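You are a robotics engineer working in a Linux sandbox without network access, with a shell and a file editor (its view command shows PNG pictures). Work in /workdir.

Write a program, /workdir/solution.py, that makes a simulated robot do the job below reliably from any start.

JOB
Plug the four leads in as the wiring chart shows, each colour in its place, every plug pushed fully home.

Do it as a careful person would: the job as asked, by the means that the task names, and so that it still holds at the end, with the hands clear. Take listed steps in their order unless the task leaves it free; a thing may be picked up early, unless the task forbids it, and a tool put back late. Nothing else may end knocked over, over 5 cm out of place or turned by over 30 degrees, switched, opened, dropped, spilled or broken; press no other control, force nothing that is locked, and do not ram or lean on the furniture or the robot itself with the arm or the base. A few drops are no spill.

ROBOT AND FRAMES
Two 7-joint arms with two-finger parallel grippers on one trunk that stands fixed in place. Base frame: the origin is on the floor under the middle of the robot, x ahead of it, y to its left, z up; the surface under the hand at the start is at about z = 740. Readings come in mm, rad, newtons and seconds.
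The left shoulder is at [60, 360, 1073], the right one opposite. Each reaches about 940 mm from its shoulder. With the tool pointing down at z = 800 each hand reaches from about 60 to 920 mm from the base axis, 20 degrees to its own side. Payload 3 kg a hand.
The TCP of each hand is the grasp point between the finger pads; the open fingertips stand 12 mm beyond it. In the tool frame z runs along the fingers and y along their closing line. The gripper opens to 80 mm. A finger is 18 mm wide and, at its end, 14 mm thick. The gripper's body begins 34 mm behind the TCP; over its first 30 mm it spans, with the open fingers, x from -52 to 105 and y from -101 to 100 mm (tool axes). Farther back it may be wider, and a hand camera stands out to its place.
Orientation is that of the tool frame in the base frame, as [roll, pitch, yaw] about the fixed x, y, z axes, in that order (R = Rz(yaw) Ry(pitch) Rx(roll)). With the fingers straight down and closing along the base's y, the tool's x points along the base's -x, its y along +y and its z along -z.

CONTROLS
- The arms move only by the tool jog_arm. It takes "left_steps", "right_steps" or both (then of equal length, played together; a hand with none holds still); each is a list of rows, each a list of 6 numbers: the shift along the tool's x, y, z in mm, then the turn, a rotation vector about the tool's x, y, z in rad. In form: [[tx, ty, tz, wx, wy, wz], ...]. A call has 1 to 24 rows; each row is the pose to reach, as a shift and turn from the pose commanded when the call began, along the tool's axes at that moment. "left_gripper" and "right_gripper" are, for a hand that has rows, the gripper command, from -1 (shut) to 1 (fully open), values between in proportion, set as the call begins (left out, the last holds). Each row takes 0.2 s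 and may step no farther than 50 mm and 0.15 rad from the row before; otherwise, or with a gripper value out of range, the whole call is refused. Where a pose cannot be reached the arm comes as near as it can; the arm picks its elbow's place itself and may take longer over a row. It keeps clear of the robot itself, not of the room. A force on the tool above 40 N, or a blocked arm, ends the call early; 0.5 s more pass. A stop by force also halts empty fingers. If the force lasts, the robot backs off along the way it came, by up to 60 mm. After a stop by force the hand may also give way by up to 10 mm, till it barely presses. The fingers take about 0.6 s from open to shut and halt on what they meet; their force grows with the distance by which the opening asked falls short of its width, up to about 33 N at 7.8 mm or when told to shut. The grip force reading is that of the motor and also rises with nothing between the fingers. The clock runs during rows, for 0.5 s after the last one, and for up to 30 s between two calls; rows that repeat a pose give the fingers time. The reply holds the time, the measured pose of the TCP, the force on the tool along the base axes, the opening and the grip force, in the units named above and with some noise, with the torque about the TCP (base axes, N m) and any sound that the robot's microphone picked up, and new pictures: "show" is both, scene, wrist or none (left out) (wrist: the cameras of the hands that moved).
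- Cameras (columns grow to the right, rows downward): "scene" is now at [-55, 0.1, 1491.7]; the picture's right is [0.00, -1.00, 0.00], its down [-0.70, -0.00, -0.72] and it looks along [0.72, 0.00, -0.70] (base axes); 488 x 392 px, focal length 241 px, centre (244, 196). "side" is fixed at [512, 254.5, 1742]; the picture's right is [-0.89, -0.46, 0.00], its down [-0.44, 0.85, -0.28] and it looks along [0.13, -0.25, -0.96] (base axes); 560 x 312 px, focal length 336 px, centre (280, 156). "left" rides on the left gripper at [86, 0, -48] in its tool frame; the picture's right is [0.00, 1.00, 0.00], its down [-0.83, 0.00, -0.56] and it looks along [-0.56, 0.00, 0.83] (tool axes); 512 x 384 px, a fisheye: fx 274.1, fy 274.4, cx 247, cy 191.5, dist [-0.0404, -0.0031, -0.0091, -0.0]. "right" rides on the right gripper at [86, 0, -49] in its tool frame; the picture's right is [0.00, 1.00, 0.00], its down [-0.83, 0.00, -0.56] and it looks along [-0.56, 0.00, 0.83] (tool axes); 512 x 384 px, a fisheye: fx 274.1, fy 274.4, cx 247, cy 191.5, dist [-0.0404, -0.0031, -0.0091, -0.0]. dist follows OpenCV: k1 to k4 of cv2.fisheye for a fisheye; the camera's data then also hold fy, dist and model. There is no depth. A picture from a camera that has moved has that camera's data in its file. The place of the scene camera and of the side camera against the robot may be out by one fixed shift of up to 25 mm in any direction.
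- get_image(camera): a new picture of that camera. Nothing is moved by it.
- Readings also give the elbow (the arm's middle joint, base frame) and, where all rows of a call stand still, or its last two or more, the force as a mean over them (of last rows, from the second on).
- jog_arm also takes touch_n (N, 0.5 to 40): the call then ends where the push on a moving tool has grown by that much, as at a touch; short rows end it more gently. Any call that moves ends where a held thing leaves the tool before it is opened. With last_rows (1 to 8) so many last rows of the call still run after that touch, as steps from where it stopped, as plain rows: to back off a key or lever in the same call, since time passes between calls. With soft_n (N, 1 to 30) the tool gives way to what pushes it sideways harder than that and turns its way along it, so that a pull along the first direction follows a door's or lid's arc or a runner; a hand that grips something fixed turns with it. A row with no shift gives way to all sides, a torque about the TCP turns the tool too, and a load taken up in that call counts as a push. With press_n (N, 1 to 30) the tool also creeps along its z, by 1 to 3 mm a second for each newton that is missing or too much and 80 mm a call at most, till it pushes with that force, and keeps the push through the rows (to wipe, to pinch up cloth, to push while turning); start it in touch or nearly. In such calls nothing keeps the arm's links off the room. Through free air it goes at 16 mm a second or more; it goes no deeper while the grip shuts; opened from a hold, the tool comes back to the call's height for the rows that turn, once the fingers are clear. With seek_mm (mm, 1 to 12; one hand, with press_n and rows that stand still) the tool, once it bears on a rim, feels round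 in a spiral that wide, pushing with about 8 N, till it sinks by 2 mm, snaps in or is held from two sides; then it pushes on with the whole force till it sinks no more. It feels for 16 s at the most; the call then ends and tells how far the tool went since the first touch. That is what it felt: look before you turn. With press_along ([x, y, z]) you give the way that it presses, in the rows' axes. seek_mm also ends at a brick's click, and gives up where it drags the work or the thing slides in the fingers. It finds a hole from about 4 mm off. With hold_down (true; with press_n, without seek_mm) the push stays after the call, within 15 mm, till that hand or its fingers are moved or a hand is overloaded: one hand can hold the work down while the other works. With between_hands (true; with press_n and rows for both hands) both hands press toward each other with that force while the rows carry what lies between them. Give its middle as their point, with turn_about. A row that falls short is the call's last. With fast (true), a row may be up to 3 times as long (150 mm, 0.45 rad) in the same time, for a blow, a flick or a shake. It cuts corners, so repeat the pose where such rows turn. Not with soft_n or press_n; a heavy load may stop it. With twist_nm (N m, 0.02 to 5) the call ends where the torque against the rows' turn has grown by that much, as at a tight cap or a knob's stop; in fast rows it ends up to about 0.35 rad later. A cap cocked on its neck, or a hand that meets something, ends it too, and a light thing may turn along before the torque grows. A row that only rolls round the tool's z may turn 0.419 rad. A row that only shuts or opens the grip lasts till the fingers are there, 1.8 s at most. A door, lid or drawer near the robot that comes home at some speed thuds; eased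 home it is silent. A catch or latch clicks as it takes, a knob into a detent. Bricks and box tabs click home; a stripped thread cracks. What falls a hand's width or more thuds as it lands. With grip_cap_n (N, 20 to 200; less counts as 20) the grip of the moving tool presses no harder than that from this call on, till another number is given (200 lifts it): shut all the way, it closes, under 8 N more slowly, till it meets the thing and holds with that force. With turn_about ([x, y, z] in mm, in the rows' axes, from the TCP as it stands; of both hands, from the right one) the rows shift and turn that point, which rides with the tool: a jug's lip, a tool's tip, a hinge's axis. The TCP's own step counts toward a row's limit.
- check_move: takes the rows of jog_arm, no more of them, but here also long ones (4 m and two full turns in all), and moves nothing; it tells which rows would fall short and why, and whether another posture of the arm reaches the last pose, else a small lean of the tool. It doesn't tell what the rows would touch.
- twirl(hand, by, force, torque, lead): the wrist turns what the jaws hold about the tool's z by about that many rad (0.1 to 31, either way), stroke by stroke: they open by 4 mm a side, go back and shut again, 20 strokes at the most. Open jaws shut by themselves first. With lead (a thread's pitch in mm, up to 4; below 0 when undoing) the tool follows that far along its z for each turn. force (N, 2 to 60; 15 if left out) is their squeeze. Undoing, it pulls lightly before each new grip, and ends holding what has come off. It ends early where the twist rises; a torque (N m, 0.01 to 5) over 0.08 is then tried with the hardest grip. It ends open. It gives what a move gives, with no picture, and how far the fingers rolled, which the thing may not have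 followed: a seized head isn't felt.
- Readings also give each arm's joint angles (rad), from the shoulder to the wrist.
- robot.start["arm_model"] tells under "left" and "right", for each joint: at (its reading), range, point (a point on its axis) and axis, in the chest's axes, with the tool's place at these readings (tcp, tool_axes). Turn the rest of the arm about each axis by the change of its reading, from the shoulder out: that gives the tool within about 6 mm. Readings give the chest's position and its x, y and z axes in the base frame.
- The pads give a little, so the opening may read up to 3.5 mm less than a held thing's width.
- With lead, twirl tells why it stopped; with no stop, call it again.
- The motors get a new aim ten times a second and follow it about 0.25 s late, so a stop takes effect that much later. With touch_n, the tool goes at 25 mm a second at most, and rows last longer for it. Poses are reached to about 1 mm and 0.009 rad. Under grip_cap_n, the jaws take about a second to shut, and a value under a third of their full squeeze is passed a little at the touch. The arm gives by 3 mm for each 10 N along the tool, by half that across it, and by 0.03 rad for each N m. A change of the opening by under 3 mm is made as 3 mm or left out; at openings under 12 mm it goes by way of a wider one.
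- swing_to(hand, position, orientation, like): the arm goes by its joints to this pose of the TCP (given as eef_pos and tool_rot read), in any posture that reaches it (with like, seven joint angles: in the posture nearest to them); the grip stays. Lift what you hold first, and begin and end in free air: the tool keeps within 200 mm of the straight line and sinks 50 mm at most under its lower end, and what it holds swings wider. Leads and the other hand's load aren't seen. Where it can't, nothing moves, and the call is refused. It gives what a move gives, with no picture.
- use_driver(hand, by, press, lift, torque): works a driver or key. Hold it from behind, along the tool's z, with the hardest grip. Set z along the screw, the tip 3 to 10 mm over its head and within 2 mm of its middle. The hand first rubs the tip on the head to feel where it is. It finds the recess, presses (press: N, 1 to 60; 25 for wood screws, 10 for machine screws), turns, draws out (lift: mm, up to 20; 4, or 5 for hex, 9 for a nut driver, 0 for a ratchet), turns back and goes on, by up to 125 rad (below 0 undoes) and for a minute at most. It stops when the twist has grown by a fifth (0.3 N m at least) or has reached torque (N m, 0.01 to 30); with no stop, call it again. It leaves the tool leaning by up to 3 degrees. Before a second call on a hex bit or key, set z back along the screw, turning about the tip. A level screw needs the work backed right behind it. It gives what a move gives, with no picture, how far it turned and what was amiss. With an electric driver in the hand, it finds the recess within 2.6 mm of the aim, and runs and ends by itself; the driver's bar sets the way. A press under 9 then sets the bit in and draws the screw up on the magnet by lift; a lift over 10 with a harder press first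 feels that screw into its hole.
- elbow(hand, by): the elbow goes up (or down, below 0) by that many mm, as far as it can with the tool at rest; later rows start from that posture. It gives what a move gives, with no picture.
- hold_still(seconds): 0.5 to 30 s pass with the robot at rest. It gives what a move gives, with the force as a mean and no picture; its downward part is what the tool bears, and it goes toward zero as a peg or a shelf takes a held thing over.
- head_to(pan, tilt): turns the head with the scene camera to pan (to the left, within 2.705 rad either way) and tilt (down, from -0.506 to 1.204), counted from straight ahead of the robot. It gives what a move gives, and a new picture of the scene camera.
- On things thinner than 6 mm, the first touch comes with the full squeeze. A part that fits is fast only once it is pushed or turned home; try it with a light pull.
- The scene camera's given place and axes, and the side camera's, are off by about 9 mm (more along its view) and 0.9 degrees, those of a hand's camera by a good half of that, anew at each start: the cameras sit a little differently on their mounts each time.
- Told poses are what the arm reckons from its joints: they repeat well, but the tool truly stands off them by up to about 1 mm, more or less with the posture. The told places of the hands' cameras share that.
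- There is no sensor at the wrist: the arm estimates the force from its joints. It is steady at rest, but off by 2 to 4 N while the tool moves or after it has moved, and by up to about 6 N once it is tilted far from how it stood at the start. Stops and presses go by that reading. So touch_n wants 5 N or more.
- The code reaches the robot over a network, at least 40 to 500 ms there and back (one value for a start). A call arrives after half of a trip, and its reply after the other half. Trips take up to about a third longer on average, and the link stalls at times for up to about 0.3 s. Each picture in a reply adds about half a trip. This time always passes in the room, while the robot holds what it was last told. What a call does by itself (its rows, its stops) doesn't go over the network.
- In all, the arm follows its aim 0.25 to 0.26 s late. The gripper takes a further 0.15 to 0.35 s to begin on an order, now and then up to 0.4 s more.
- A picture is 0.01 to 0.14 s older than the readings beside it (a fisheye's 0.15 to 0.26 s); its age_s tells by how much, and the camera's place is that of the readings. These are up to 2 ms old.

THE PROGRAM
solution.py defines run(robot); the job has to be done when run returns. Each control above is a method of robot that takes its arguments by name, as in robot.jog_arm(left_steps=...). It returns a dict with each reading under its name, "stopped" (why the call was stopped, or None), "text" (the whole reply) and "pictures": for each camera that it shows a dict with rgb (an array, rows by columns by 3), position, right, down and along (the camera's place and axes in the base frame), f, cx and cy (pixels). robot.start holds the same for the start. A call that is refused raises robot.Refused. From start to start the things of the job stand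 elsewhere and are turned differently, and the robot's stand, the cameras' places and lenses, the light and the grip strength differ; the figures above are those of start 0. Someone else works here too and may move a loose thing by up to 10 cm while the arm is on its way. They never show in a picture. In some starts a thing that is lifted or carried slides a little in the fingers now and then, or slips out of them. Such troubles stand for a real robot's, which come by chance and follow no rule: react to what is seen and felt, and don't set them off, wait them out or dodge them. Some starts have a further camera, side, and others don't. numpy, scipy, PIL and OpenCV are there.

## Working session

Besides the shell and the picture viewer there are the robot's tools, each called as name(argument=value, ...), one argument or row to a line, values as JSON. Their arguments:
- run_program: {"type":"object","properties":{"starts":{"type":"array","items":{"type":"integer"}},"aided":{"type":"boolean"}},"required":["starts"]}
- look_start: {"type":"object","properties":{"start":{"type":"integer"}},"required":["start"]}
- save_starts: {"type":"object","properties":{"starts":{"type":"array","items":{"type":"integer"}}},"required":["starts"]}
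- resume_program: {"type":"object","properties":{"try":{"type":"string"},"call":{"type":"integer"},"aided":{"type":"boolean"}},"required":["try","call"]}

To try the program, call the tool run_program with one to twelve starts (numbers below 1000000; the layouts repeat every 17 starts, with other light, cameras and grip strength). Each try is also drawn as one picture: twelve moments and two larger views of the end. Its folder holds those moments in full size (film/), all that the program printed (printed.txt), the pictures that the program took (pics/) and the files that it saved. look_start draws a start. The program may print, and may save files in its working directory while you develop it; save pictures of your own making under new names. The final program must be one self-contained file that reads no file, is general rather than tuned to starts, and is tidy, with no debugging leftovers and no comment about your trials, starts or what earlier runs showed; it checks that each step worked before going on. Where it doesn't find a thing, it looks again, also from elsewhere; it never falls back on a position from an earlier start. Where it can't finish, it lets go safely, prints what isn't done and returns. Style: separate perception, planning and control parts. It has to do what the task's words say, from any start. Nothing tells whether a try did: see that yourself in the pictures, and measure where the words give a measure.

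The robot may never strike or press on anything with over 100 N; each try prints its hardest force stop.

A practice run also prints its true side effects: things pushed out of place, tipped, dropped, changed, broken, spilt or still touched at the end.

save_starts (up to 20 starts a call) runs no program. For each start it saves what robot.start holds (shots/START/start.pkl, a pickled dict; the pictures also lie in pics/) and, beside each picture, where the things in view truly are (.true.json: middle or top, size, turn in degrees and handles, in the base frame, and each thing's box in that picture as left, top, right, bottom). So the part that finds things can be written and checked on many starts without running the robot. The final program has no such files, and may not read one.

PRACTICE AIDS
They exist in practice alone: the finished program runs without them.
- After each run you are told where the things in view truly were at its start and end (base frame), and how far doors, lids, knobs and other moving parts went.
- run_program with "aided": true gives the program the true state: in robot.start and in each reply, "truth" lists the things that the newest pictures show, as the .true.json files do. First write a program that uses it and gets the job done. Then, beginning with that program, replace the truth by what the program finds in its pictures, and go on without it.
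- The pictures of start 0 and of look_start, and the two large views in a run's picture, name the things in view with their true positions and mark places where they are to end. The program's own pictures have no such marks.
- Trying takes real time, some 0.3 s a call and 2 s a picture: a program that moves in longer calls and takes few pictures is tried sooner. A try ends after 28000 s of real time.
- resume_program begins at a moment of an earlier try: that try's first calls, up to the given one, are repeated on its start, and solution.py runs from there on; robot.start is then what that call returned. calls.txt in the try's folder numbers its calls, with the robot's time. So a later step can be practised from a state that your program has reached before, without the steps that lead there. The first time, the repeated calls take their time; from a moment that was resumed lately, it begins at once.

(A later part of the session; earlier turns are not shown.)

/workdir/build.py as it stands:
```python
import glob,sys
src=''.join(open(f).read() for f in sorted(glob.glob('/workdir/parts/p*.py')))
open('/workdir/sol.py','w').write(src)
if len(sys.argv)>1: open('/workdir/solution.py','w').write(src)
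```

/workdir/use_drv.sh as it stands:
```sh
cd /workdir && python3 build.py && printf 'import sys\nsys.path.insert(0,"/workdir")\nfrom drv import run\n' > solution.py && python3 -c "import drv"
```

run_program(
  starts=[30600,32930,35260,37590,39920,42250,44580,46910,49240,51570,53900,56230],
)

```text
start 30600: the program ran to its end; ended at 677 s after 386 calls; force stops 1, the hardest at 40 N; side effects: none; picture: runs/028_start30600/film.png
truly, at the start (base frame, mm): yellow lead middle [558.0, 45.0, 743.0]; yellow plug middle [658.0, 97.0, 747.0], turned -94.0 degrees; yellow plug middle [649.0, -23.0, 747.0], turned -94.0 degrees; red lead middle [585.0, -362.0, 743.0]; red plug middle [672.0, -290.0, 747.0], turned -82.0 degrees; red plug middle [688.0, -409.0, 747.0], turned -82.0 degrees; blue lead middle [593.0, 311.0, 743.0]; blue plug middle [706.0, 320.0, 747.0], turned -117.0 degrees; blue plug middle [651.0, 214.0, 747.0], turned -117.0 degrees; green lead middle [552.0, -101.0, 743.0]; green plug middle [662.0, -76.0, 747.0], turned -109.0 degrees; green plug middle [623.0, -189.0, 747.0], turned -109.0 degrees; second strobe middle [859.0, -212.0, 799.0], turned -86.0 degrees; third strobe middle [861.0, -399.0, 799.0], turned -98.0 degrees; first strobe middle [841.0, -26.0, 799.0], turned -101.0 degrees
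truly, at the end (base frame, mm): yellow lead middle [859.0, 260.0, 887.0]; yellow plug middle [828.0, 213.0, 792.0], turned 92.0 degrees; yellow plug middle [869.0, 325.0, 792.0], turned 57.0 degrees; red lead middle [815.0, 86.0, 888.0]; red plug middle [808.0, 21.0, 792.0], turned 120.0 degrees; red plug middle [816.0, 133.0, 792.0], turned 34.0 degrees; blue lead middle [831.0, -117.0, 817.0]; blue plug middle [814.0, -175.0, 792.0], turned -163.0 degrees; blue plug middle [792.0, -57.0, 792.0], turned 68.0 degrees; green lead middle [812.0, -274.0, 831.0]; green plug middle [820.0, -255.0, 792.0], turned 131.0 degrees; green plug middle [819.0, -356.0, 794.0], turned 53.0 degrees
All leads are plugged in as the chart shows.

start 32930: the program ran to its end; ended at 769 s after 427 calls; force stops 1, the hardest at 40 N; side effects: none; picture: runs/028_start32930/film.png
truly, at the start (base frame, mm): yellow lead middle [458.0, 153.0, 743.0]; yellow plug middle [561.0, 199.0, 747.0], turned -98.0 degrees; yellow plug middle [545.0, 80.0, 747.0], turned -98.0 degrees; red lead middle [406.0, -360.0, 743.0]; red plug middle [474.0, -270.0, 747.0], turned -69.0 degrees; red plug middle [517.0, -382.0, 747.0], turned -69.0 degrees; blue lead middle [513.0, 348.0, 743.0]; blue plug middle [620.0, 385.0, 747.0], turned -103.0 degrees; blue plug middle [592.0, 268.0, 747.0], turned -103.0 degrees; green lead middle [496.0, -118.0, 743.0]; green plug middle [604.0, -85.0, 747.0], turned -105.0 degrees; green plug middle [572.0, -201.0, 747.0], turned -105.0 degrees; strobe controller middle [751.0, 213.0, 762.0], turned -91.0 degrees; foot switch middle [760.0, 366.0, 768.0], turned -68.0 degrees; first strobe middle [750.0, 27.0, 799.0], turned -79.0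 degrees; second strobe middle [760.0, -168.0, 799.0], turned -90.0 degrees
truly, at the end (base frame, mm): yellow lead middle [709.0, 314.0, 886.0]; yellow plug middle [708.0, 253.0, 792.0], turned 133.0 degrees; yellow plug middle [720.0, 350.0, 792.0], turned 0.0 degrees; red lead middle [702.0, 144.0, 825.0]; red plug middle [707.0, 173.0, 792.0], turned 106.0 degrees; red plug middle [701.0, 58.0, 792.0], turned 39.0 degrees; blue lead middle [722.0, -83.0, 888.0]; blue plug middle [717.0, -129.0, 792.0], turned 128.0 degrees; blue plug middle [716.0, -20.0, 792.0], turned 62.0 degrees; green lead middle [707.0, -236.0, 828.0]; green plug middle [718.0, -209.0, 792.0], turned 115.0 degrees; green plug middle [701.0, -324.0, 792.0], turned 46.0 degrees
All leads are plugged in as the chart shows.

start 35260: the program ran to its end; ended at 703 s after 416 calls; force stops 1, the hardest at 40 N; side effects: none; picture: runs/028_start35260/film.png
truly, at the start (base frame, mm): yellow lead middle [534.0, 0.0, 743.0]; yellow plug middle [617.0, 77.0, 747.0], turned -79.0 degrees; yellow plug middle [639.0, -41.0, 747.0], turned -79.0 degrees; red lead middle [538.0, -414.0, 743.0]; red plug middle [621.0, -337.0, 747.0], turned -79.0 degrees; red plug middle [644.0, -455.0, 747.0], turned -79.0 degrees; blue lead middle [505.0, 252.0, 743.0]; blue plug middle [613.0, 284.0, 747.0], turned -105.0 degrees; blue plug middle [582.0, 168.0, 747.0], turned -105.0 degrees; green lead middle [475.0, -182.0, 743.0]; green plug middle [515.0, -76.0, 747.0], turned -53.0 degrees; green plug middle [588.0, -172.0, 747.0], turned -53.0 degrees; second strobe middle [803.0, -215.0, 799.0], turned -90.0 degrees; strobe controller middle [788.0, 168.0, 762.0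], turned -88.0 degrees; third strobe middle [816.0, -408.0, 799.0], turned -122.0 degrees; first strobe middle [814.0, -33.0, 799.0], turned -101.0 degrees
truly, at the end (base frame, mm): yellow lead middle [778.0, 243.0, 886.0]; yellow plug middle [741.0, 208.0, 792.0], turned 125.0 degrees; yellow plug middle [795.0, 304.0, 792.0], turned 57.0 degrees; red lead middle [751.0, 97.0, 825.0]; red plug middle [744.0, 128.0, 792.0], turned 129.0 degrees; red plug middle [779.0, 14.0, 792.0], turned 49.0 degrees; blue lead middle [759.0, -129.0, 888.0]; blue plug middle [760.0, -175.0, 792.0], turned 142.0 degrees; blue plug middle [764.0, -64.0, 792.0], turned 48.0 degrees; green lead middle [769.0, -275.0, 829.0]; green plug middle [760.0, -255.0, 792.0], turned 125.0 degrees; green plug middle [802.0, -352.0, 792.0], turned 54.0 degrees
All leads are plugged in as the chart shows.

start 37590: the program ran to its end; ended at 621 s after 392 calls; force stops 0; side effects: none; picture: runs/028_start37590/film.png
truly, at the start (base frame, mm): yellow lead middle [512.0, 23.0, 743.0]; yellow plug middle [558.0, 126.0, 747.0], turned -56.0 degrees; yellow plug middle [625.0, 26.0, 747.0], turned -56.0 degrees; red lead middle [490.0, -270.0, 744.0]; red plug middle [596.0, -232.0, 747.0], turned -104.0 degrees; red plug middle [570.0, -349.0, 747.0], turned -102.0 degrees; blue lead middle [501.0, 229.0, 743.0]; blue plug middle [543.0, 334.0, 747.0], turned -54.0 degrees; blue plug middle [614.0, 237.0, 747.0], turned -54.0 degrees; green lead middle [482.0, -161.0, 745.0]; green plug middle [517.0, -54.0, 747.0], turned -51.0 degrees; green plug middle [594.0, -147.0, 747.0], turned -50.0 degrees; second strobe middle [752.0, -165.0, 799.0], turned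 -90.0 degrees; third strobe middle [780.0, -343.0, 799.0], turned -90.0 degrees; strobe controller middle [778.0, 209.0, 762.0], turned -95.0 degrees; first strobe middle [767.0, 19.0, 799.0], turned -105.0 degrees
truly, at the end (base frame, mm): yellow lead middle [759.0, 300.0, 887.0]; yellow plug middle [739.0, 252.0, 792.0], turned 122.0 degrees; yellow plug middle [763.0, 366.0, 792.0], turned 56.0 degrees; red lead middle [754.0, 116.0, 885.0]; red plug middle [737.0, 69.0, 792.0], turned 121.0 degrees; red plug middle [732.0, 173.0, 792.0], turned 87.0 degrees; blue lead middle [701.0, -41.0, 824.0]; blue plug middle [715.0, -8.0, 792.0], turned 123.0 degrees; blue plug middle [710.0, -125.0, 792.0], turned 59.0 degrees; green lead middle [707.0, -277.0, 879.0]; green plug middle [710.0, -205.0, 792.0], turned 50.0 degrees; green plug middle [738.0, -304.0, 792.0], turned -27.0 degrees
All leads are plugged in as the chart shows.

start 39920: the program ran to its end; ended at 970 s after 633 calls; force stops 1, the hardest at 40 N; side effects: none; picture: runs/028_start39920/film.png
truly, at the start (base frame, mm): yellow lead middle [451.0, 165.0, 743.0]; yellow plug middle [563.0, 157.0, 747.0], turned -126.0 degrees; yellow plug middle [493.0, 60.0, 747.0], turned -126.0 degrees; red lead middle [440.0, -388.0, 743.0]; red plug middle [505.0, -296.0, 747.0], turned -68.0 degrees; red plug middle [551.0, -407.0, 747.0], turned -68.0 degrees; blue lead middle [476.0, 362.0, 743.0]; blue plug middle [589.0, 358.0, 747.0], turned -124.0 degrees; blue plug middle [522.0, 258.0, 747.0], turned -124.0 degrees; green lead middle [411.0, -131.0, 743.0]; green plug middle [504.0, -65.0, 747.0], turned -87.0 degrees; green plug middle [511.0, -185.0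, 747.0], turned -87.0 degrees; second strobe middle [745.0, -171.0, 799.0], turned -86.0 degrees; third strobe middle [778.0, -348.0, 799.0], turned -89.0 degrees; strobe controller middle [765.0, 222.0, 762.0], turned -86.0 degrees; foot switch middle [732.0, 358.0, 768.0], turned -92.0 degrees
truly, at the end (base frame, mm): yellow lead middle [708.0, 315.0, 889.0]; yellow plug middle [719.0, 259.0, 792.0], turned 120.0 degrees; yellow plug middle [689.0, 359.0, 792.0], turned 27.0 degrees; red lead middle [700.0, 150.0, 838.0]; red plug middle [725.0, 179.0, 792.0], turned 112.0 degrees; red plug middle [708.0, 60.0, 792.0], turned 129.0 degrees; blue lead middle [689.0, -48.0, 826.0]; blue plug middle [698.0, -19.0, 792.0], turned 121.0 degrees; blue plug middle [700.0, -134.0, 792.0], turned 56.0 degrees; green lead middle [710.0, -232.0, 831.0]; green plug middle [706.0, -214.0, 792.0], turned 130.0 degrees; green plug middle [735.0, -308.0, 792.0], turned 48.0 degrees
Setback: the hand has no room at STROBE 1 IN
Setback: the hand has no room at STROBE 1 IN
Setback: the hand has no room at STROBE 1 IN
Setback: the hand has no room at STROBE 1 IN
Setback: the hand has no room at STROBE 1 IN
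All leads are plugged in as the chart shows.

start 42250: the program ran to its end; ended at 591 s after 373 calls; force stops 0; side effects: none; picture: runs/028_start42250/film.png
truly, at the start (base frame, mm): yellow lead middle [445.0, 171.0, 743.0]; yellow plug middle [530.0, 245.0, 747.0], turned -81.0 degrees; yellow plug middle [549.0, 126.0, 747.0], turned -81.0 degrees; red lead middle [526.0, -300.0, 743.0]; red plug middle [623.0, -242.0, 747.0], turned -91.0 degrees; red plug middle [620.0, -362.0, 747.0], turned -91.0 degrees; blue lead middle [479.0, 380.0, 743.0]; blue plug middle [575.0, 439.0, 747.0], turned -91.0 degrees; blue plug middle [574.0, 319.0, 747.0], turned -91.0 degrees; green lead middle [508.0, -14.0, 743.0]; green plug middle [621.0, -28.0, 747.0], turned -129.0 degrees; green plug middle [545.0, -121.0, 747.0], turned -129.0 degrees; third strobe middle [752.0, -283.0, 799.0], turned -91.0 degrees; second strobe middle [778.0, -96.0, 799.0], turned -91.0 degrees; strobe controller middle [744.0, 272.0, 762.0], turned -85.0 degrees; first strobe middle [751.0, 73.0, 799.0], turned -89.0 degrees
truly, at the end (base frame, mm): yellow lead middle [734.0, 353.0, 883.0]; yellow plug middle [698.0, 308.0, 792.0], turned 84.0 degrees; yellow plug middle [737.0, 422.0, 792.0], turned 57.0 degrees; red lead middle [697.0, 199.0, 827.0]; red plug middle [705.0, 229.0, 792.0], turned 121.0 degrees; red plug middle [708.0, 112.0, 792.0], turned 39.0 degrees; blue lead middle [720.0, -21.0, 888.0]; blue plug middle [737.0, -55.0, 792.0], turned 164.0 degrees; blue plug middle [708.0, 32.0, 792.0], turned 57.0 degrees; green lead middle [727.0, -197.0, 888.0]; green plug middle [709.0, -243.0, 792.0], turned 133.0 degrees; green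 plug middle [735.0, -135.0, 792.0], turned 60.0 degrees
All leads are plugged in as the chart shows.

start 44580: the program ran to its end; ended at 777 s after 423 calls; force stops 0; side effects: none; picture: runs/028_start44580/film.png
truly, at the start (base frame, mm): yellow lead middle [529.0, 96.0, 743.0]; yellow plug middle [641.0, 85.0, 747.0], turned -127.0 degrees; yellow plug middle [568.0, -10.0, 747.0], turned -127.0 degrees; red lead middle [539.0, -320.0, 743.0]; red plug middle [649.0, -295.0, 747.0], turned -109.0 degrees; red plug middle [609.0, -409.0, 747.0], turned -109.0 degrees; blue lead middle [541.0, 221.0, 743.0]; blue plug middle [600.0, 318.0, 747.0], turned -64.0 degrees; blue plug middle [653.0, 210.0, 747.0], turned -64.0 degrees; green lead middle [543.0, -179.0, 743.0]; green plug middle [620.0, -97.0, 747.0], turned -75.0 degrees; green plug middle [651.0, -213.0, 747.0], turned -75.0 degrees; second strobe middle [803.0, -215.0, 799.0], turned -90.0 degrees; strobe controller middle [802.0, 158.0, 762.0], turned -100.0 degrees; third strobe middle [810.0, -412.0, 799.0], turned -89.0 degrees; foot switch middle [827.0, 313.0, 768.0], turned -81.0 degrees
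truly, at the end (base frame, mm): yellow lead middle [778.0, 246.0, 888.0]; yellow plug middle [767.0, 205.0, 792.0], turned 126.0 degrees; yellow plug middle [785.0, 307.0, 792.0], turned 58.0 degrees; red lead middle [756.0, 96.0, 825.0]; red plug middle [753.0, 126.0, 792.0], turned 126.0 degrees; red plug middle [775.0, 12.0, 792.0], turned 45.0 degrees; blue lead middle [766.0, -130.0, 888.0]; blue plug middle [760.0, -175.0, 792.0], turned 141.0 degrees; blue plug middle [768.0, -68.0, 792.0], turned 74.0 degrees; green lead middle [751.0, -285.0, 831.0]; green plug middle [760.0, -255.0, 792.0], turned 128.0 degrees; green plug middle [767.0, -373.0, 792.0], turned 69.0 degrees
Setback: the GREEN plug is not where it was
All leads are plugged in as the chart shows.

start 46910: the program ran to its end; ended at 728 s after 396 calls; force stops 1, the hardest at 40 N; side effects: none; picture: runs/028_start46910/film.png
truly, at the start (base frame, mm): yellow lead middle [491.0, 87.0, 743.0]; yellow plug middle [602.0, 107.0, 747.0], turned -112.0 degrees; yellow plug middle [558.0, -5.0, 747.0], turned -111.0 degrees; red lead middle [403.0, -285.0, 743.0]; red plug middle [515.0, -265.0, 747.0], turned -112.0 degrees; red plug middle [470.0, -377.0, 747.0], turned -112.0 degrees; blue lead middle [545.0, 422.0, 743.0]; blue plug middle [655.0, 449.0, 747.0], turned -109.0 degrees; blue plug middle [617.0, 335.0, 747.0], turned -108.0 degrees; green lead middle [514.0, -176.0, 743.0]; green plug middle [610.0, -116.0, 747.0], turned -90.0 degrees; green plug middle [610.0, -236.0, 747.0], turned -90.0 degrees; second strobe middle [765.0, -169.0, 799.0], turned -93.0 degrees; third strobe middle [794.0, -340.0, 799.0], turned -88.0 degrees; first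 strobe middle [748.0, 22.0, 799.0], turned -86.0 degrees; strobe controller middle [746.0, 205.0, 762.0], turned -99.0 degrees
truly, at the end (base frame, mm): yellow lead middle [735.0, 291.0, 888.0]; yellow plug middle [711.0, 251.0, 792.0], turned 134.0 degrees; yellow plug middle [747.0, 351.0, 792.0], turned 59.0 degrees; red lead middle [692.0, 143.0, 826.0]; red plug middle [698.0, 172.0, 792.0], turned 130.0 degrees; red plug middle [703.0, 59.0, 792.0], turned 38.0 degrees; blue lead middle [719.0, -83.0, 888.0]; blue plug middle [725.0, -127.0, 792.0], turned 144.0 degrees; blue plug middle [708.0, -21.0, 792.0], turned 59.0 degrees; green lead middle [726.0, -224.0, 831.0]; green plug middle [721.0, -207.0, 792.0], turned 126.0 degrees; green plug middle [751.0, -301.0, 792.0], turned 49.0 degrees
All leads are plugged in as the chart shows.

start 49240: the program ran to its end; ended at 1032 s after 566 calls; force stops 2, the hardest at 40 N; side effects: none; picture: runs/028_start49240/film.png
truly, at the start (base frame, mm): yellow lead middle [490.0, 117.0, 743.0]; yellow plug middle [603.0, 124.0, 747.0], turned -118.0 degrees; yellow plug middle [546.0, 19.0, 747.0], turned -118.0 degrees; red lead middle [435.0, -366.0, 743.0]; red plug middle [520.0, -292.0, 747.0], turned -81.0 degrees; red plug middle [538.0, -411.0, 747.0], turned -81.0 degrees; blue lead middle [512.0, 252.0, 743.0]; blue plug middle [593.0, 331.0, 747.0], turned -78.0 degrees; blue plug middle [618.0, 214.0, 747.0], turned -78.0 degrees; green lead middle [482.0, -82.0, 743.0]; green plug middle [593.0, -60.0, 747.0], turned -111.0 degrees; green plug middle [550.0, -173.0, 747.0], turned -111.0 degrees; second strobe middle [735.0, -154.0, 799.0], turned -86.0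 degrees; strobe controller middle [768.0, 219.0, 762.0], turned -95.0 degrees; foot switch middle [761.0, 363.0, 768.0], turned -92.0 degrees; third strobe middle [789.0, -342.0, 799.0], turned -95.0 degrees
truly, at the end (base frame, mm): yellow lead middle [715.0, 299.0, 882.0]; yellow plug middle [729.0, 263.0, 792.0], turned 154.0 degrees; yellow plug middle [719.0, 364.0, 792.0], turned 55.0 degrees; red lead middle [724.0, 151.0, 823.0]; red plug middle [722.0, 183.0, 792.0], turned 121.0 degrees; red plug middle [742.0, 68.0, 792.0], turned 46.0 degrees; blue lead middle [706.0, -33.0, 826.0]; blue plug middle [740.0, -12.0, 792.0], turned 94.0 degrees; blue plug middle [690.0, -117.0, 792.0], turned 73.0 degrees; green lead middle [733.0, -269.0, 871.0]; green plug middle [695.0, -197.0, 792.0], turned -124.0 degrees; green plug middle [750.0, -299.0, 792.0], turned 50.0 degrees
Setback: the GREEN plug does not go into STROBE 2 LINK
Setback: the BLUE plug lies otherwise than was thought
Setback: the fingers missed the RED plug
All leads are plugged in as the chart shows.

start 51570: the program ran to its end; ended at 710 s after 389 calls; force stops 0; side effects: none; picture: runs/028_start51570/film.png
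truly, at the start (base frame, mm): yellow lead middle [513.0, 220.0, 743.0]; yellow plug middle [621.0, 254.0, 747.0], turned -105.0 degrees; yellow plug middle [591.0, 137.0, 747.0], turned -105.0 degrees; red lead middle [501.0, -242.0, 743.0]; red plug middle [574.0, -156.0, 747.0], turned -73.0 degrees; red plug middle [610.0, -270.0, 747.0], turned -73.0 degrees; blue lead middle [549.0, 495.0, 743.0]; blue plug middle [662.0, 502.0, 747.0], turned -119.0 degrees; blue plug middle [605.0, 397.0, 747.0], turned -119.0 degrees; green lead middle [440.0, 3.0, 743.0]; green plug middle [537.0, 61.0, 747.0], turned -91.0 degrees; green plug middle [535.0, -59.0, 747.0], turned -91.0 degrees; second strobe middle [780.0, -54.0, 799.0], turned -88.0 degrees; third strobe middle [767.0, -241.0, 799.0], turned -99.0 degrees; strobe controller middle [756.0, 319.0, 762.0], turned -86.0 degrees; foot switch middle [796.0, 462.0, 768.0], turned -93.0 degrees
truly, at the end (base frame, mm): yellow lead middle [738.0, 400.0, 887.0]; yellow plug middle [711.0, 356.0, 792.0], turned 121.0 degrees; yellow plug middle [753.0, 465.0, 792.0], turned 58.0 degrees; red lead middle [736.0, 210.0, 878.0]; red plug middle [704.0, 165.0, 792.0], turned 120.0 degrees; red plug middle [717.0, 276.0, 792.0], turned 109.0 degrees; blue lead middle [750.0, 39.0, 874.0]; blue plug middle [734.0, -18.0, 792.0], turned 143.0 degrees; blue plug middle [701.0, 85.0, 792.0], turned 51.0 degrees; green lead middle [734.0, -155.0, 889.0]; green plug middle [732.0, -194.0, 792.0], turned 146.0 degrees; green plug middle [739.0, -97.0, 792.0], turned 58.0 degrees
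All leads are plugged in as the chart shows.

start 53900: the program ran to its end; ended at 682 s after 399 calls; force stops 1, the hardest at 40 N; side effects: none; picture: runs/028_start53900/film.png
truly, at the start (base frame, mm): yellow lead middle [552.0, 20.0, 743.0]; yellow plug middle [638.0, 93.0, 747.0], turned -81.0 degrees; yellow plug middle [656.0, -26.0, 747.0], turned -81.0 degrees; red lead middle [521.0, -300.0, 743.0]; red plug middle [634.0, -304.0, 747.0], turned -124.0 degrees; red plug middle [567.0, -403.0, 747.0], turned -124.0 degrees; blue lead middle [507.0, 267.0, 743.0]; blue plug middle [618.0, 291.0, 747.0], turned -110.0 degrees; blue plug middle [577.0, 178.0, 747.0], turned -110.0 degrees; green lead middle [485.0, -118.0, 743.0]; green plug middle [589.0, -71.0, 747.0], turned -98.0 degrees; green plug middle [572.0, -190.0, 747.0], turned -98.0 degrees; foot switch middle [813.0, 321.0, 768.0], turned -85.0 degrees; strobe controller middle [821.0, 171.0, 762.0], turned -92.0 degrees; second strobe middle [822.0, -204.0, 799.0], turned -83.0 degrees; first strobe middle [814.0, -21.0, 799.0], turned -96.0 degrees
truly, at the end (base frame, mm): yellow lead middle [777.0, 253.0, 888.0]; yellow plug middle [780.0, 212.0, 792.0], turned 133.0 degrees; yellow plug middle [770.0, 317.0, 792.0], turned 57.0 degrees; red lead middle [777.0, 108.0, 830.0]; red plug middle [777.0, 132.0, 792.0], turned 125.0 degrees; red plug middle [776.0, 24.0, 792.0], turned 18.0 degrees; blue lead middle [773.0, -123.0, 888.0]; blue plug middle [775.0, -170.0, 792.0], turned 141.0 degrees; blue plug middle [768.0, -56.0, 792.0], turned 74.0 degrees; green lead middle [783.0, -278.0, 832.0]; green plug middle [784.0, -249.0, 792.0], turned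 128.0 degrees; green plug middle [786.0, -367.0, 792.0], turned 31.0 degrees
All leads are plugged in as the chart shows.

start 56230: the program ran to its end; ended at 724 s after 423 calls; force stops 1, the hardest at 40 N; side effects: none; picture: runs/028_start56230/film.png
truly, at the start (base frame, mm): yellow lead middle [558.0, 213.0, 743.0]; yellow plug middle [665.0, 250.0, 747.0], turned -103.0 degrees; yellow plug middle [638.0, 133.0, 747.0], turned -103.0 degrees; red lead middle [612.0, -306.0, 743.0]; red plug middle [671.0, -210.0, 747.0], turned -64.0 degrees; red plug middle [724.0, -318.0, 747.0], turned -64.0 degrees; blue lead middle [644.0, 478.0, 743.0]; blue plug middle [731.0, 550.0, 747.0], turned -83.0 degrees; blue plug middle [746.0, 431.0, 747.0], turned -83.0 degrees; green lead middle [603.0, -26.0, 743.0]; green plug middle [714.0, -3.0, 747.0], turned -110.0 degrees; green plug middle [672.0, -116.0, 747.0], turned -110.0 degrees; second strobe middle [847.0, -53.0, 799.0], turned -95.0 degrees
truly, at the end (base frame, mm): yellow lead middle [832.0, 397.0, 887.0]; yellow plug middle [808.0, 349.0, 792.0], turned 125.0 degrees; yellow plug middle [842.0, 464.0, 792.0], turned 52.0 degrees; red lead middle [835.0, 223.0, 862.0]; red plug middle [788.0, 165.0, 792.0], turned 97.0 degrees; red plug middle [799.0, 270.0, 792.0], turned 29.0 degrees; blue lead middle [796.0, 26.0, 888.0]; blue plug middle [808.0, -9.0, 792.0], turned 122.0 degrees; blue plug middle [787.0, 85.0, 792.0], turned 60.0 degrees; green lead middle [807.0, -118.0, 826.0]; green plug middle [800.0, -88.0, 792.0], turned 128.0 degrees; green plug middle [827.0, -202.0, 792.0], turned 45.0 degrees
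All leads are plugged in as the chart shows.
```

```bash
cd /workdir && ls runs/028_start30600 runs/028_start30600/film; ls runs/028_start30600/pics | head -5; ls runs/028_start30600/pics | wc -l; grep -n -i "snap" runs/028_start30600/calls.txt | cut -c1-250; sed -n '60,66p' runs/028_start30600/calls.txt | cut -c1-400
```

```text
runs/028_start30600:
calls.txt
film
film.png
pics
printed.txt
solution.py

runs/028_start30600/film:
00_0s.png
01_23s.png
02_59s.png
03_86s.png
04_124s.png
05_156s.png
06_219s.png
07_281s.png
08_390s.png
09_486s.png
10_639s.png
11_677s.png
000_left.json
000_left.png
000_right.json
000_right.png
000_scene.json
160
60 107.9 s swing_to
61 108.1 s get_image
62 110.3 s swing_to
63 112.8 s jog_arm
64 116.5 s jog_arm
65 119.4 s jog_arm
66 122.1 s jog_arm
```

View /workdir/runs/028_start30600/film.png

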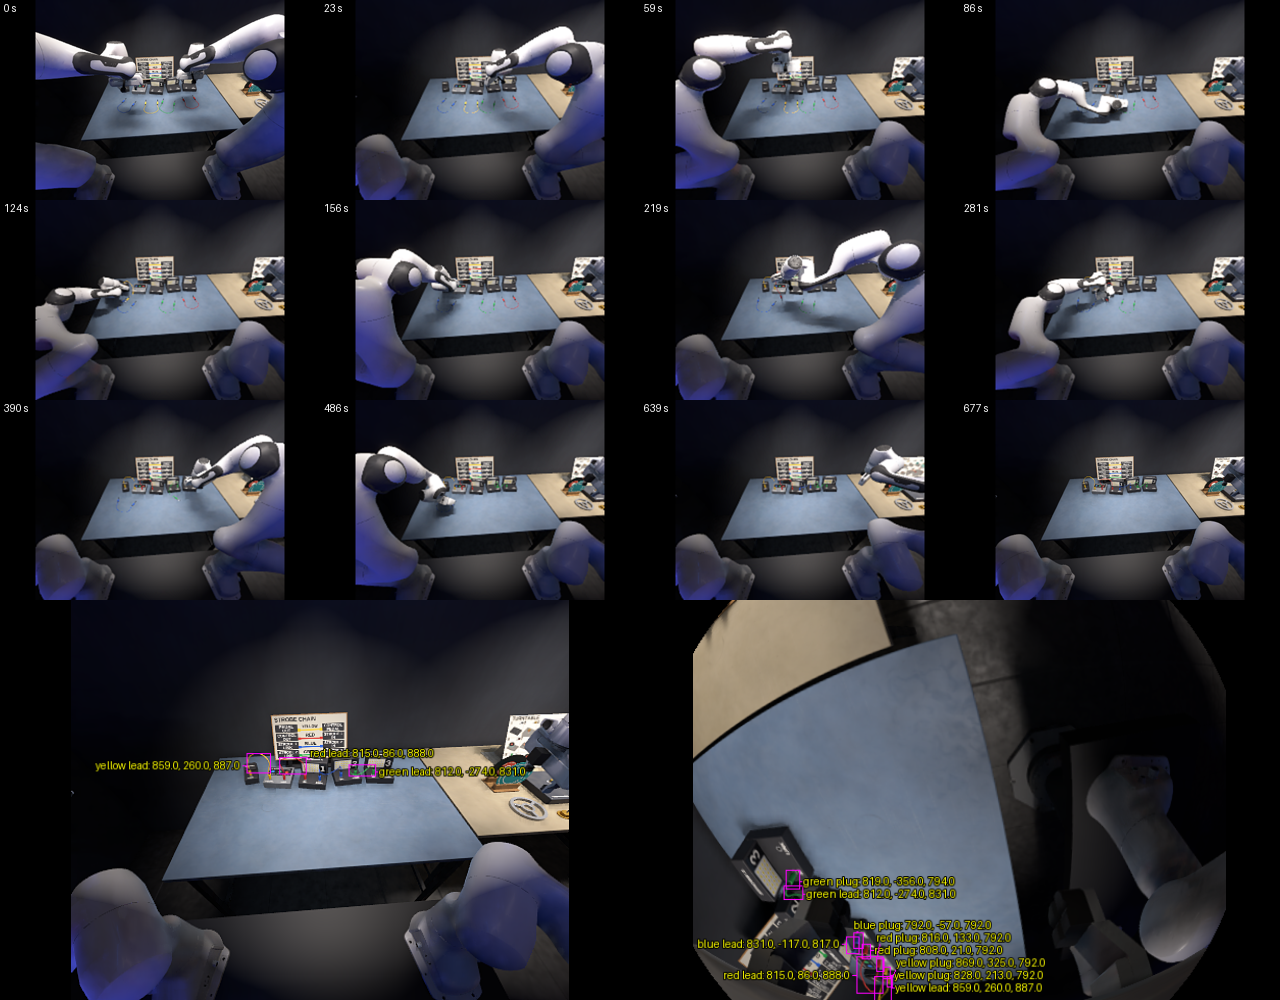

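```bash
cd /workdir && bash use_drv.sh; grep -n "get_image" runs/028_start30600/calls.txt | wc -l; tail -75 runs/028_start30600/calls.txt | awk '{printf "%s %s %s; ",$1,$2,$4}'; ls runs/028_start30600/pics/*.png | tail -30 | xargs -n1 basename | tr '\n' ' '
```

```text
76
310 543.3 get_image; 311 547.3 swing_to; 312 549.4 swing_to; 313 552.1 swing_to; 314 556.2 swing_to; 315 559.4 swing_to; 316 561.9 swing_to; 317 562.1 get_image; 318 563.9 jog_arm; 319 564.1 get_image; 320 566.0 jog_arm; 321 567.3 jog_arm; 322 568.6 jog_arm; 323 569.5 jog_arm; 324 572.4 jog_arm; 325 573.6 jog_arm; 326 574.7 jog_arm; 327 576.6 swing_to; 328 577.5 jog_arm; 329 580.4 jog_arm; 330 582.0 jog_arm; 331 583.4 jog_arm; 332 585.6 swing_to; 333 587.4 swing_to; 334 589.0 jog_arm; 335 589.2 get_image; 336 592.8 swing_to; 337 593.1 get_image; 338 595.6 jog_arm; 339 595.8 get_image; 340 597.6 jog_arm; 341 599.3 jog_arm; 342 601.3 jog_arm; 343 602.2 jog_arm; 344 605.1 jog_arm; 345 606.4 jog_arm; 346 608.3 jog_arm; 347 609.9 swing_to; 348 611.6 swing_to; 349 613.3 swing_to; 350 614.2 jog_arm; 351 614.4 get_image; 352 615.8 swing_to; 353 616.0 get_image; 354 617.3 swing_to; 355 617.5 get_image; 356 619.3 swing_to; 357 622.0 jog_arm; 358 625.5 jog_arm; 359 628.2 jog_arm; 360 630.3 jog_arm; 361 631.8 jog_arm; 362 632.0 get_image; 363 634.2 swing_to; 364 636.4 swing_to; 365 638.6 swing_to; 366 640.9 swing_to; 367 643.3 swing_to; 368 646.3 swing_to; 369 646.5 get_image; 370 649.1 swing_to; 371 650.9 swing_to; 372 651.1 get_image; 373 653.7 swing_to; 374 655.5 swing_to; 375 655.8 get_image; 376 658.8 swing_to; 377 661.8 swing_to; 378 664.6 swing_to; 379 667.0 swing_to; 380 669.4 swing_to; 381 670.9 jog_arm; 382 671.0 get_image; 383 674.1 swing_to; 384 676.5 swing_to; 267_right.png 272_right.png 275_right.png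 277_right.png 292_right.png 294_right.png 296_right.png 306_right.png 311_right.png 321_left.png 323_left.png 330_left.png 342_left.png 344_left.png 346_left.png 353_left.png 358_left.png 365_right.png 367_right.png 384_right.png 386_right.png 388_right.png 401_right.png 403_right.png 405_right.png 412_right.png 420_left.png 423_left.png 426_left.png 433_right.png 
```

run_program(
  starts=[30600,39920,49240],
  aided=true,
)

```text
start 30600: the program ran to its end; ended at 750 s after 438 calls; force stops 0; side effects: none; picture: runs/029_start30600/film.png
truly, at the start (base frame, mm): yellow lead middle [558.0, 45.0, 743.0]; yellow plug middle [658.0, 97.0, 747.0], turned -94.0 degrees; yellow plug middle [649.0, -23.0, 747.0], turned -94.0 degrees; red lead middle [585.0, -362.0, 743.0]; red plug middle [672.0, -290.0, 747.0], turned -82.0 degrees; red plug middle [688.0, -409.0, 747.0], turned -82.0 degrees; blue lead middle [593.0, 311.0, 743.0]; blue plug middle [706.0, 320.0, 747.0], turned -117.0 degrees; blue plug middle [651.0, 214.0, 747.0], turned -117.0 degrees; green lead middle [552.0, -101.0, 743.0]; green plug middle [662.0, -76.0, 747.0], turned -109.0 degrees; green plug middle [623.0, -189.0, 747.0], turned -109.0 degrees; second strobe middle [859.0, -212.0, 799.0], turned -86.0 degrees; third strobe middle [861.0, -399.0, 799.0], turned -98.0 degrees; first strobe middle [841.0, -26.0, 799.0], turned -101.0 degrees
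truly, at the end (base frame, mm): yellow lead middle [854.0, 255.0, 886.0]; yellow plug middle [828.0, 213.0, 792.0], turned 128.0 degrees; yellow plug middle [870.0, 324.0, 792.0], turned 60.0 degrees; red lead middle [812.0, 89.0, 887.0]; red plug middle [808.0, 21.0, 792.0], turned 115.0 degrees; red plug middle [816.0, 133.0, 792.0], turned 39.0 degrees; blue lead middle [802.0, -127.0, 887.0]; blue plug middle [814.0, -175.0, 792.0], turned 142.0 degrees; blue plug middle [792.0, -57.0, 792.0], turned 66.0 degrees; green lead middle [816.0, -271.0, 832.0]; green plug middle [820.0, -255.0, 792.0], turned 128.0 degrees; green plug middle [825.0, -354.0, 792.0], turned 53.0 degrees
Setback: the fingers missed the YELLOW plug
All leads are plugged in as the chart shows.
DONE 8 t 749.6 calls 437 pics 85

start 39920: the program ran to its end; ended at 762 s after 474 calls; force stops 0; side effects: none; picture: runs/029_start39920/film.png
truly, at the start (base frame, mm): yellow lead middle [451.0, 165.0, 743.0]; yellow plug middle [563.0, 157.0, 747.0], turned -126.0 degrees; yellow plug middle [493.0, 60.0, 747.0], turned -126.0 degrees; red lead middle [440.0, -388.0, 743.0]; red plug middle [505.0, -296.0, 747.0], turned -68.0 degrees; red plug middle [551.0, -407.0, 747.0], turned -68.0 degrees; blue lead middle [476.0, 362.0, 743.0]; blue plug middle [589.0, 358.0, 747.0], turned -124.0 degrees; blue plug middle [522.0, 258.0, 747.0], turned -124.0 degrees; green lead middle [411.0, -131.0, 743.0]; green plug middle [504.0, -65.0, 747.0], turned -87.0 degrees; green plug middle [511.0, -185.0, 747.0], turned -87.0 degrees; second strobe middle [745.0, -171.0, 799.0], turned -86.0 degrees; third strobe middle [778.0, -348.0, 799.0], turned -89.0 degrees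; strobe controller middle [765.0, 222.0, 762.0], turned -86.0 degrees; foot switch middle [732.0, 358.0, 768.0], turned -92.0 degrees
truly, at the end (base frame, mm): yellow lead middle [708.0, 317.0, 889.0]; yellow plug middle [719.0, 259.0, 792.0], turned 127.0 degrees; yellow plug middle [690.0, 359.0, 792.0], turned 32.0 degrees; red lead middle [728.0, 109.0, 885.0]; red plug middle [707.0, 60.0, 792.0], turned 118.0 degrees; red plug middle [725.0, 179.0, 792.0], turned 86.0 degrees; blue lead middle [688.0, -49.0, 826.0]; blue plug middle [698.0, -19.0, 792.0], turned 127.0 degrees; blue plug middle [700.0, -134.0, 792.0], turned 57.0 degrees; green lead middle [709.0, -232.0, 831.0]; green plug middle [706.0, -214.0, 792.0], turned 136.0 degrees; green plug middle [735.0, -308.0, 792.0], turned 50.0 degrees
Setback: the BLUE plug is not where it was
All leads are plugged in as the chart shows.
DONE 8 t 761.7 calls 473 pics 86

start 49240: the program ran to its end; ended at 821 s after 474 calls; force stops 0; side effects: none; picture: runs/029_start49240/film.png
truly, at the start (base frame, mm): yellow lead middle [490.0, 117.0, 743.0]; yellow plug middle [603.0, 124.0, 747.0], turned -118.0 degrees; yellow plug middle [546.0, 19.0, 747.0], turned -118.0 degrees; red lead middle [435.0, -366.0, 743.0]; red plug middle [520.0, -292.0, 747.0], turned -81.0 degrees; red plug middle [538.0, -411.0, 747.0], turned -81.0 degrees; blue lead middle [512.0, 252.0, 743.0]; blue plug middle [593.0, 331.0, 747.0], turned -78.0 degrees; blue plug middle [618.0, 214.0, 747.0], turned -78.0 degrees; green lead middle [482.0, -82.0, 743.0]; green plug middle [593.0, -60.0, 747.0], turned -111.0 degrees; green plug middle [550.0, -173.0, 747.0], turned -111.0 degrees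; second strobe middle [735.0, -154.0, 799.0], turned -86.0 degrees; strobe controller middle [768.0, 219.0, 762.0], turned -95.0 degrees; foot switch middle [761.0, 363.0, 768.0], turned -92.0 degrees; third strobe middle [789.0, -342.0, 799.0], turned -95.0 degrees
truly, at the end (base frame, mm): yellow lead middle [720.0, 303.0, 888.0]; yellow plug middle [729.0, 263.0, 792.0], turned 138.0 degrees; yellow plug middle [719.0, 364.0, 792.0], turned 59.0 degrees; red lead middle [743.0, 116.0, 886.0]; red plug middle [742.0, 68.0, 792.0], turned 135.0 degrees; red plug middle [721.0, 184.0, 792.0], turned 77.0 degrees; blue lead middle [705.0, -34.0, 825.0]; blue plug middle [740.0, -12.0, 792.0], turned 97.0 degrees; blue plug middle [690.0, -117.0, 792.0], turned 73.0 degrees; green lead middle [721.0, -259.0, 887.0]; green plug middle [751.0, -299.0, 792.0], turned 155.0 degrees; green plug middle [695.0, -197.0, 792.0], turned 70.0 degrees
All leads are plugged in as the chart shows.
DONE 8 t 820.4 calls 473 pics 87
```

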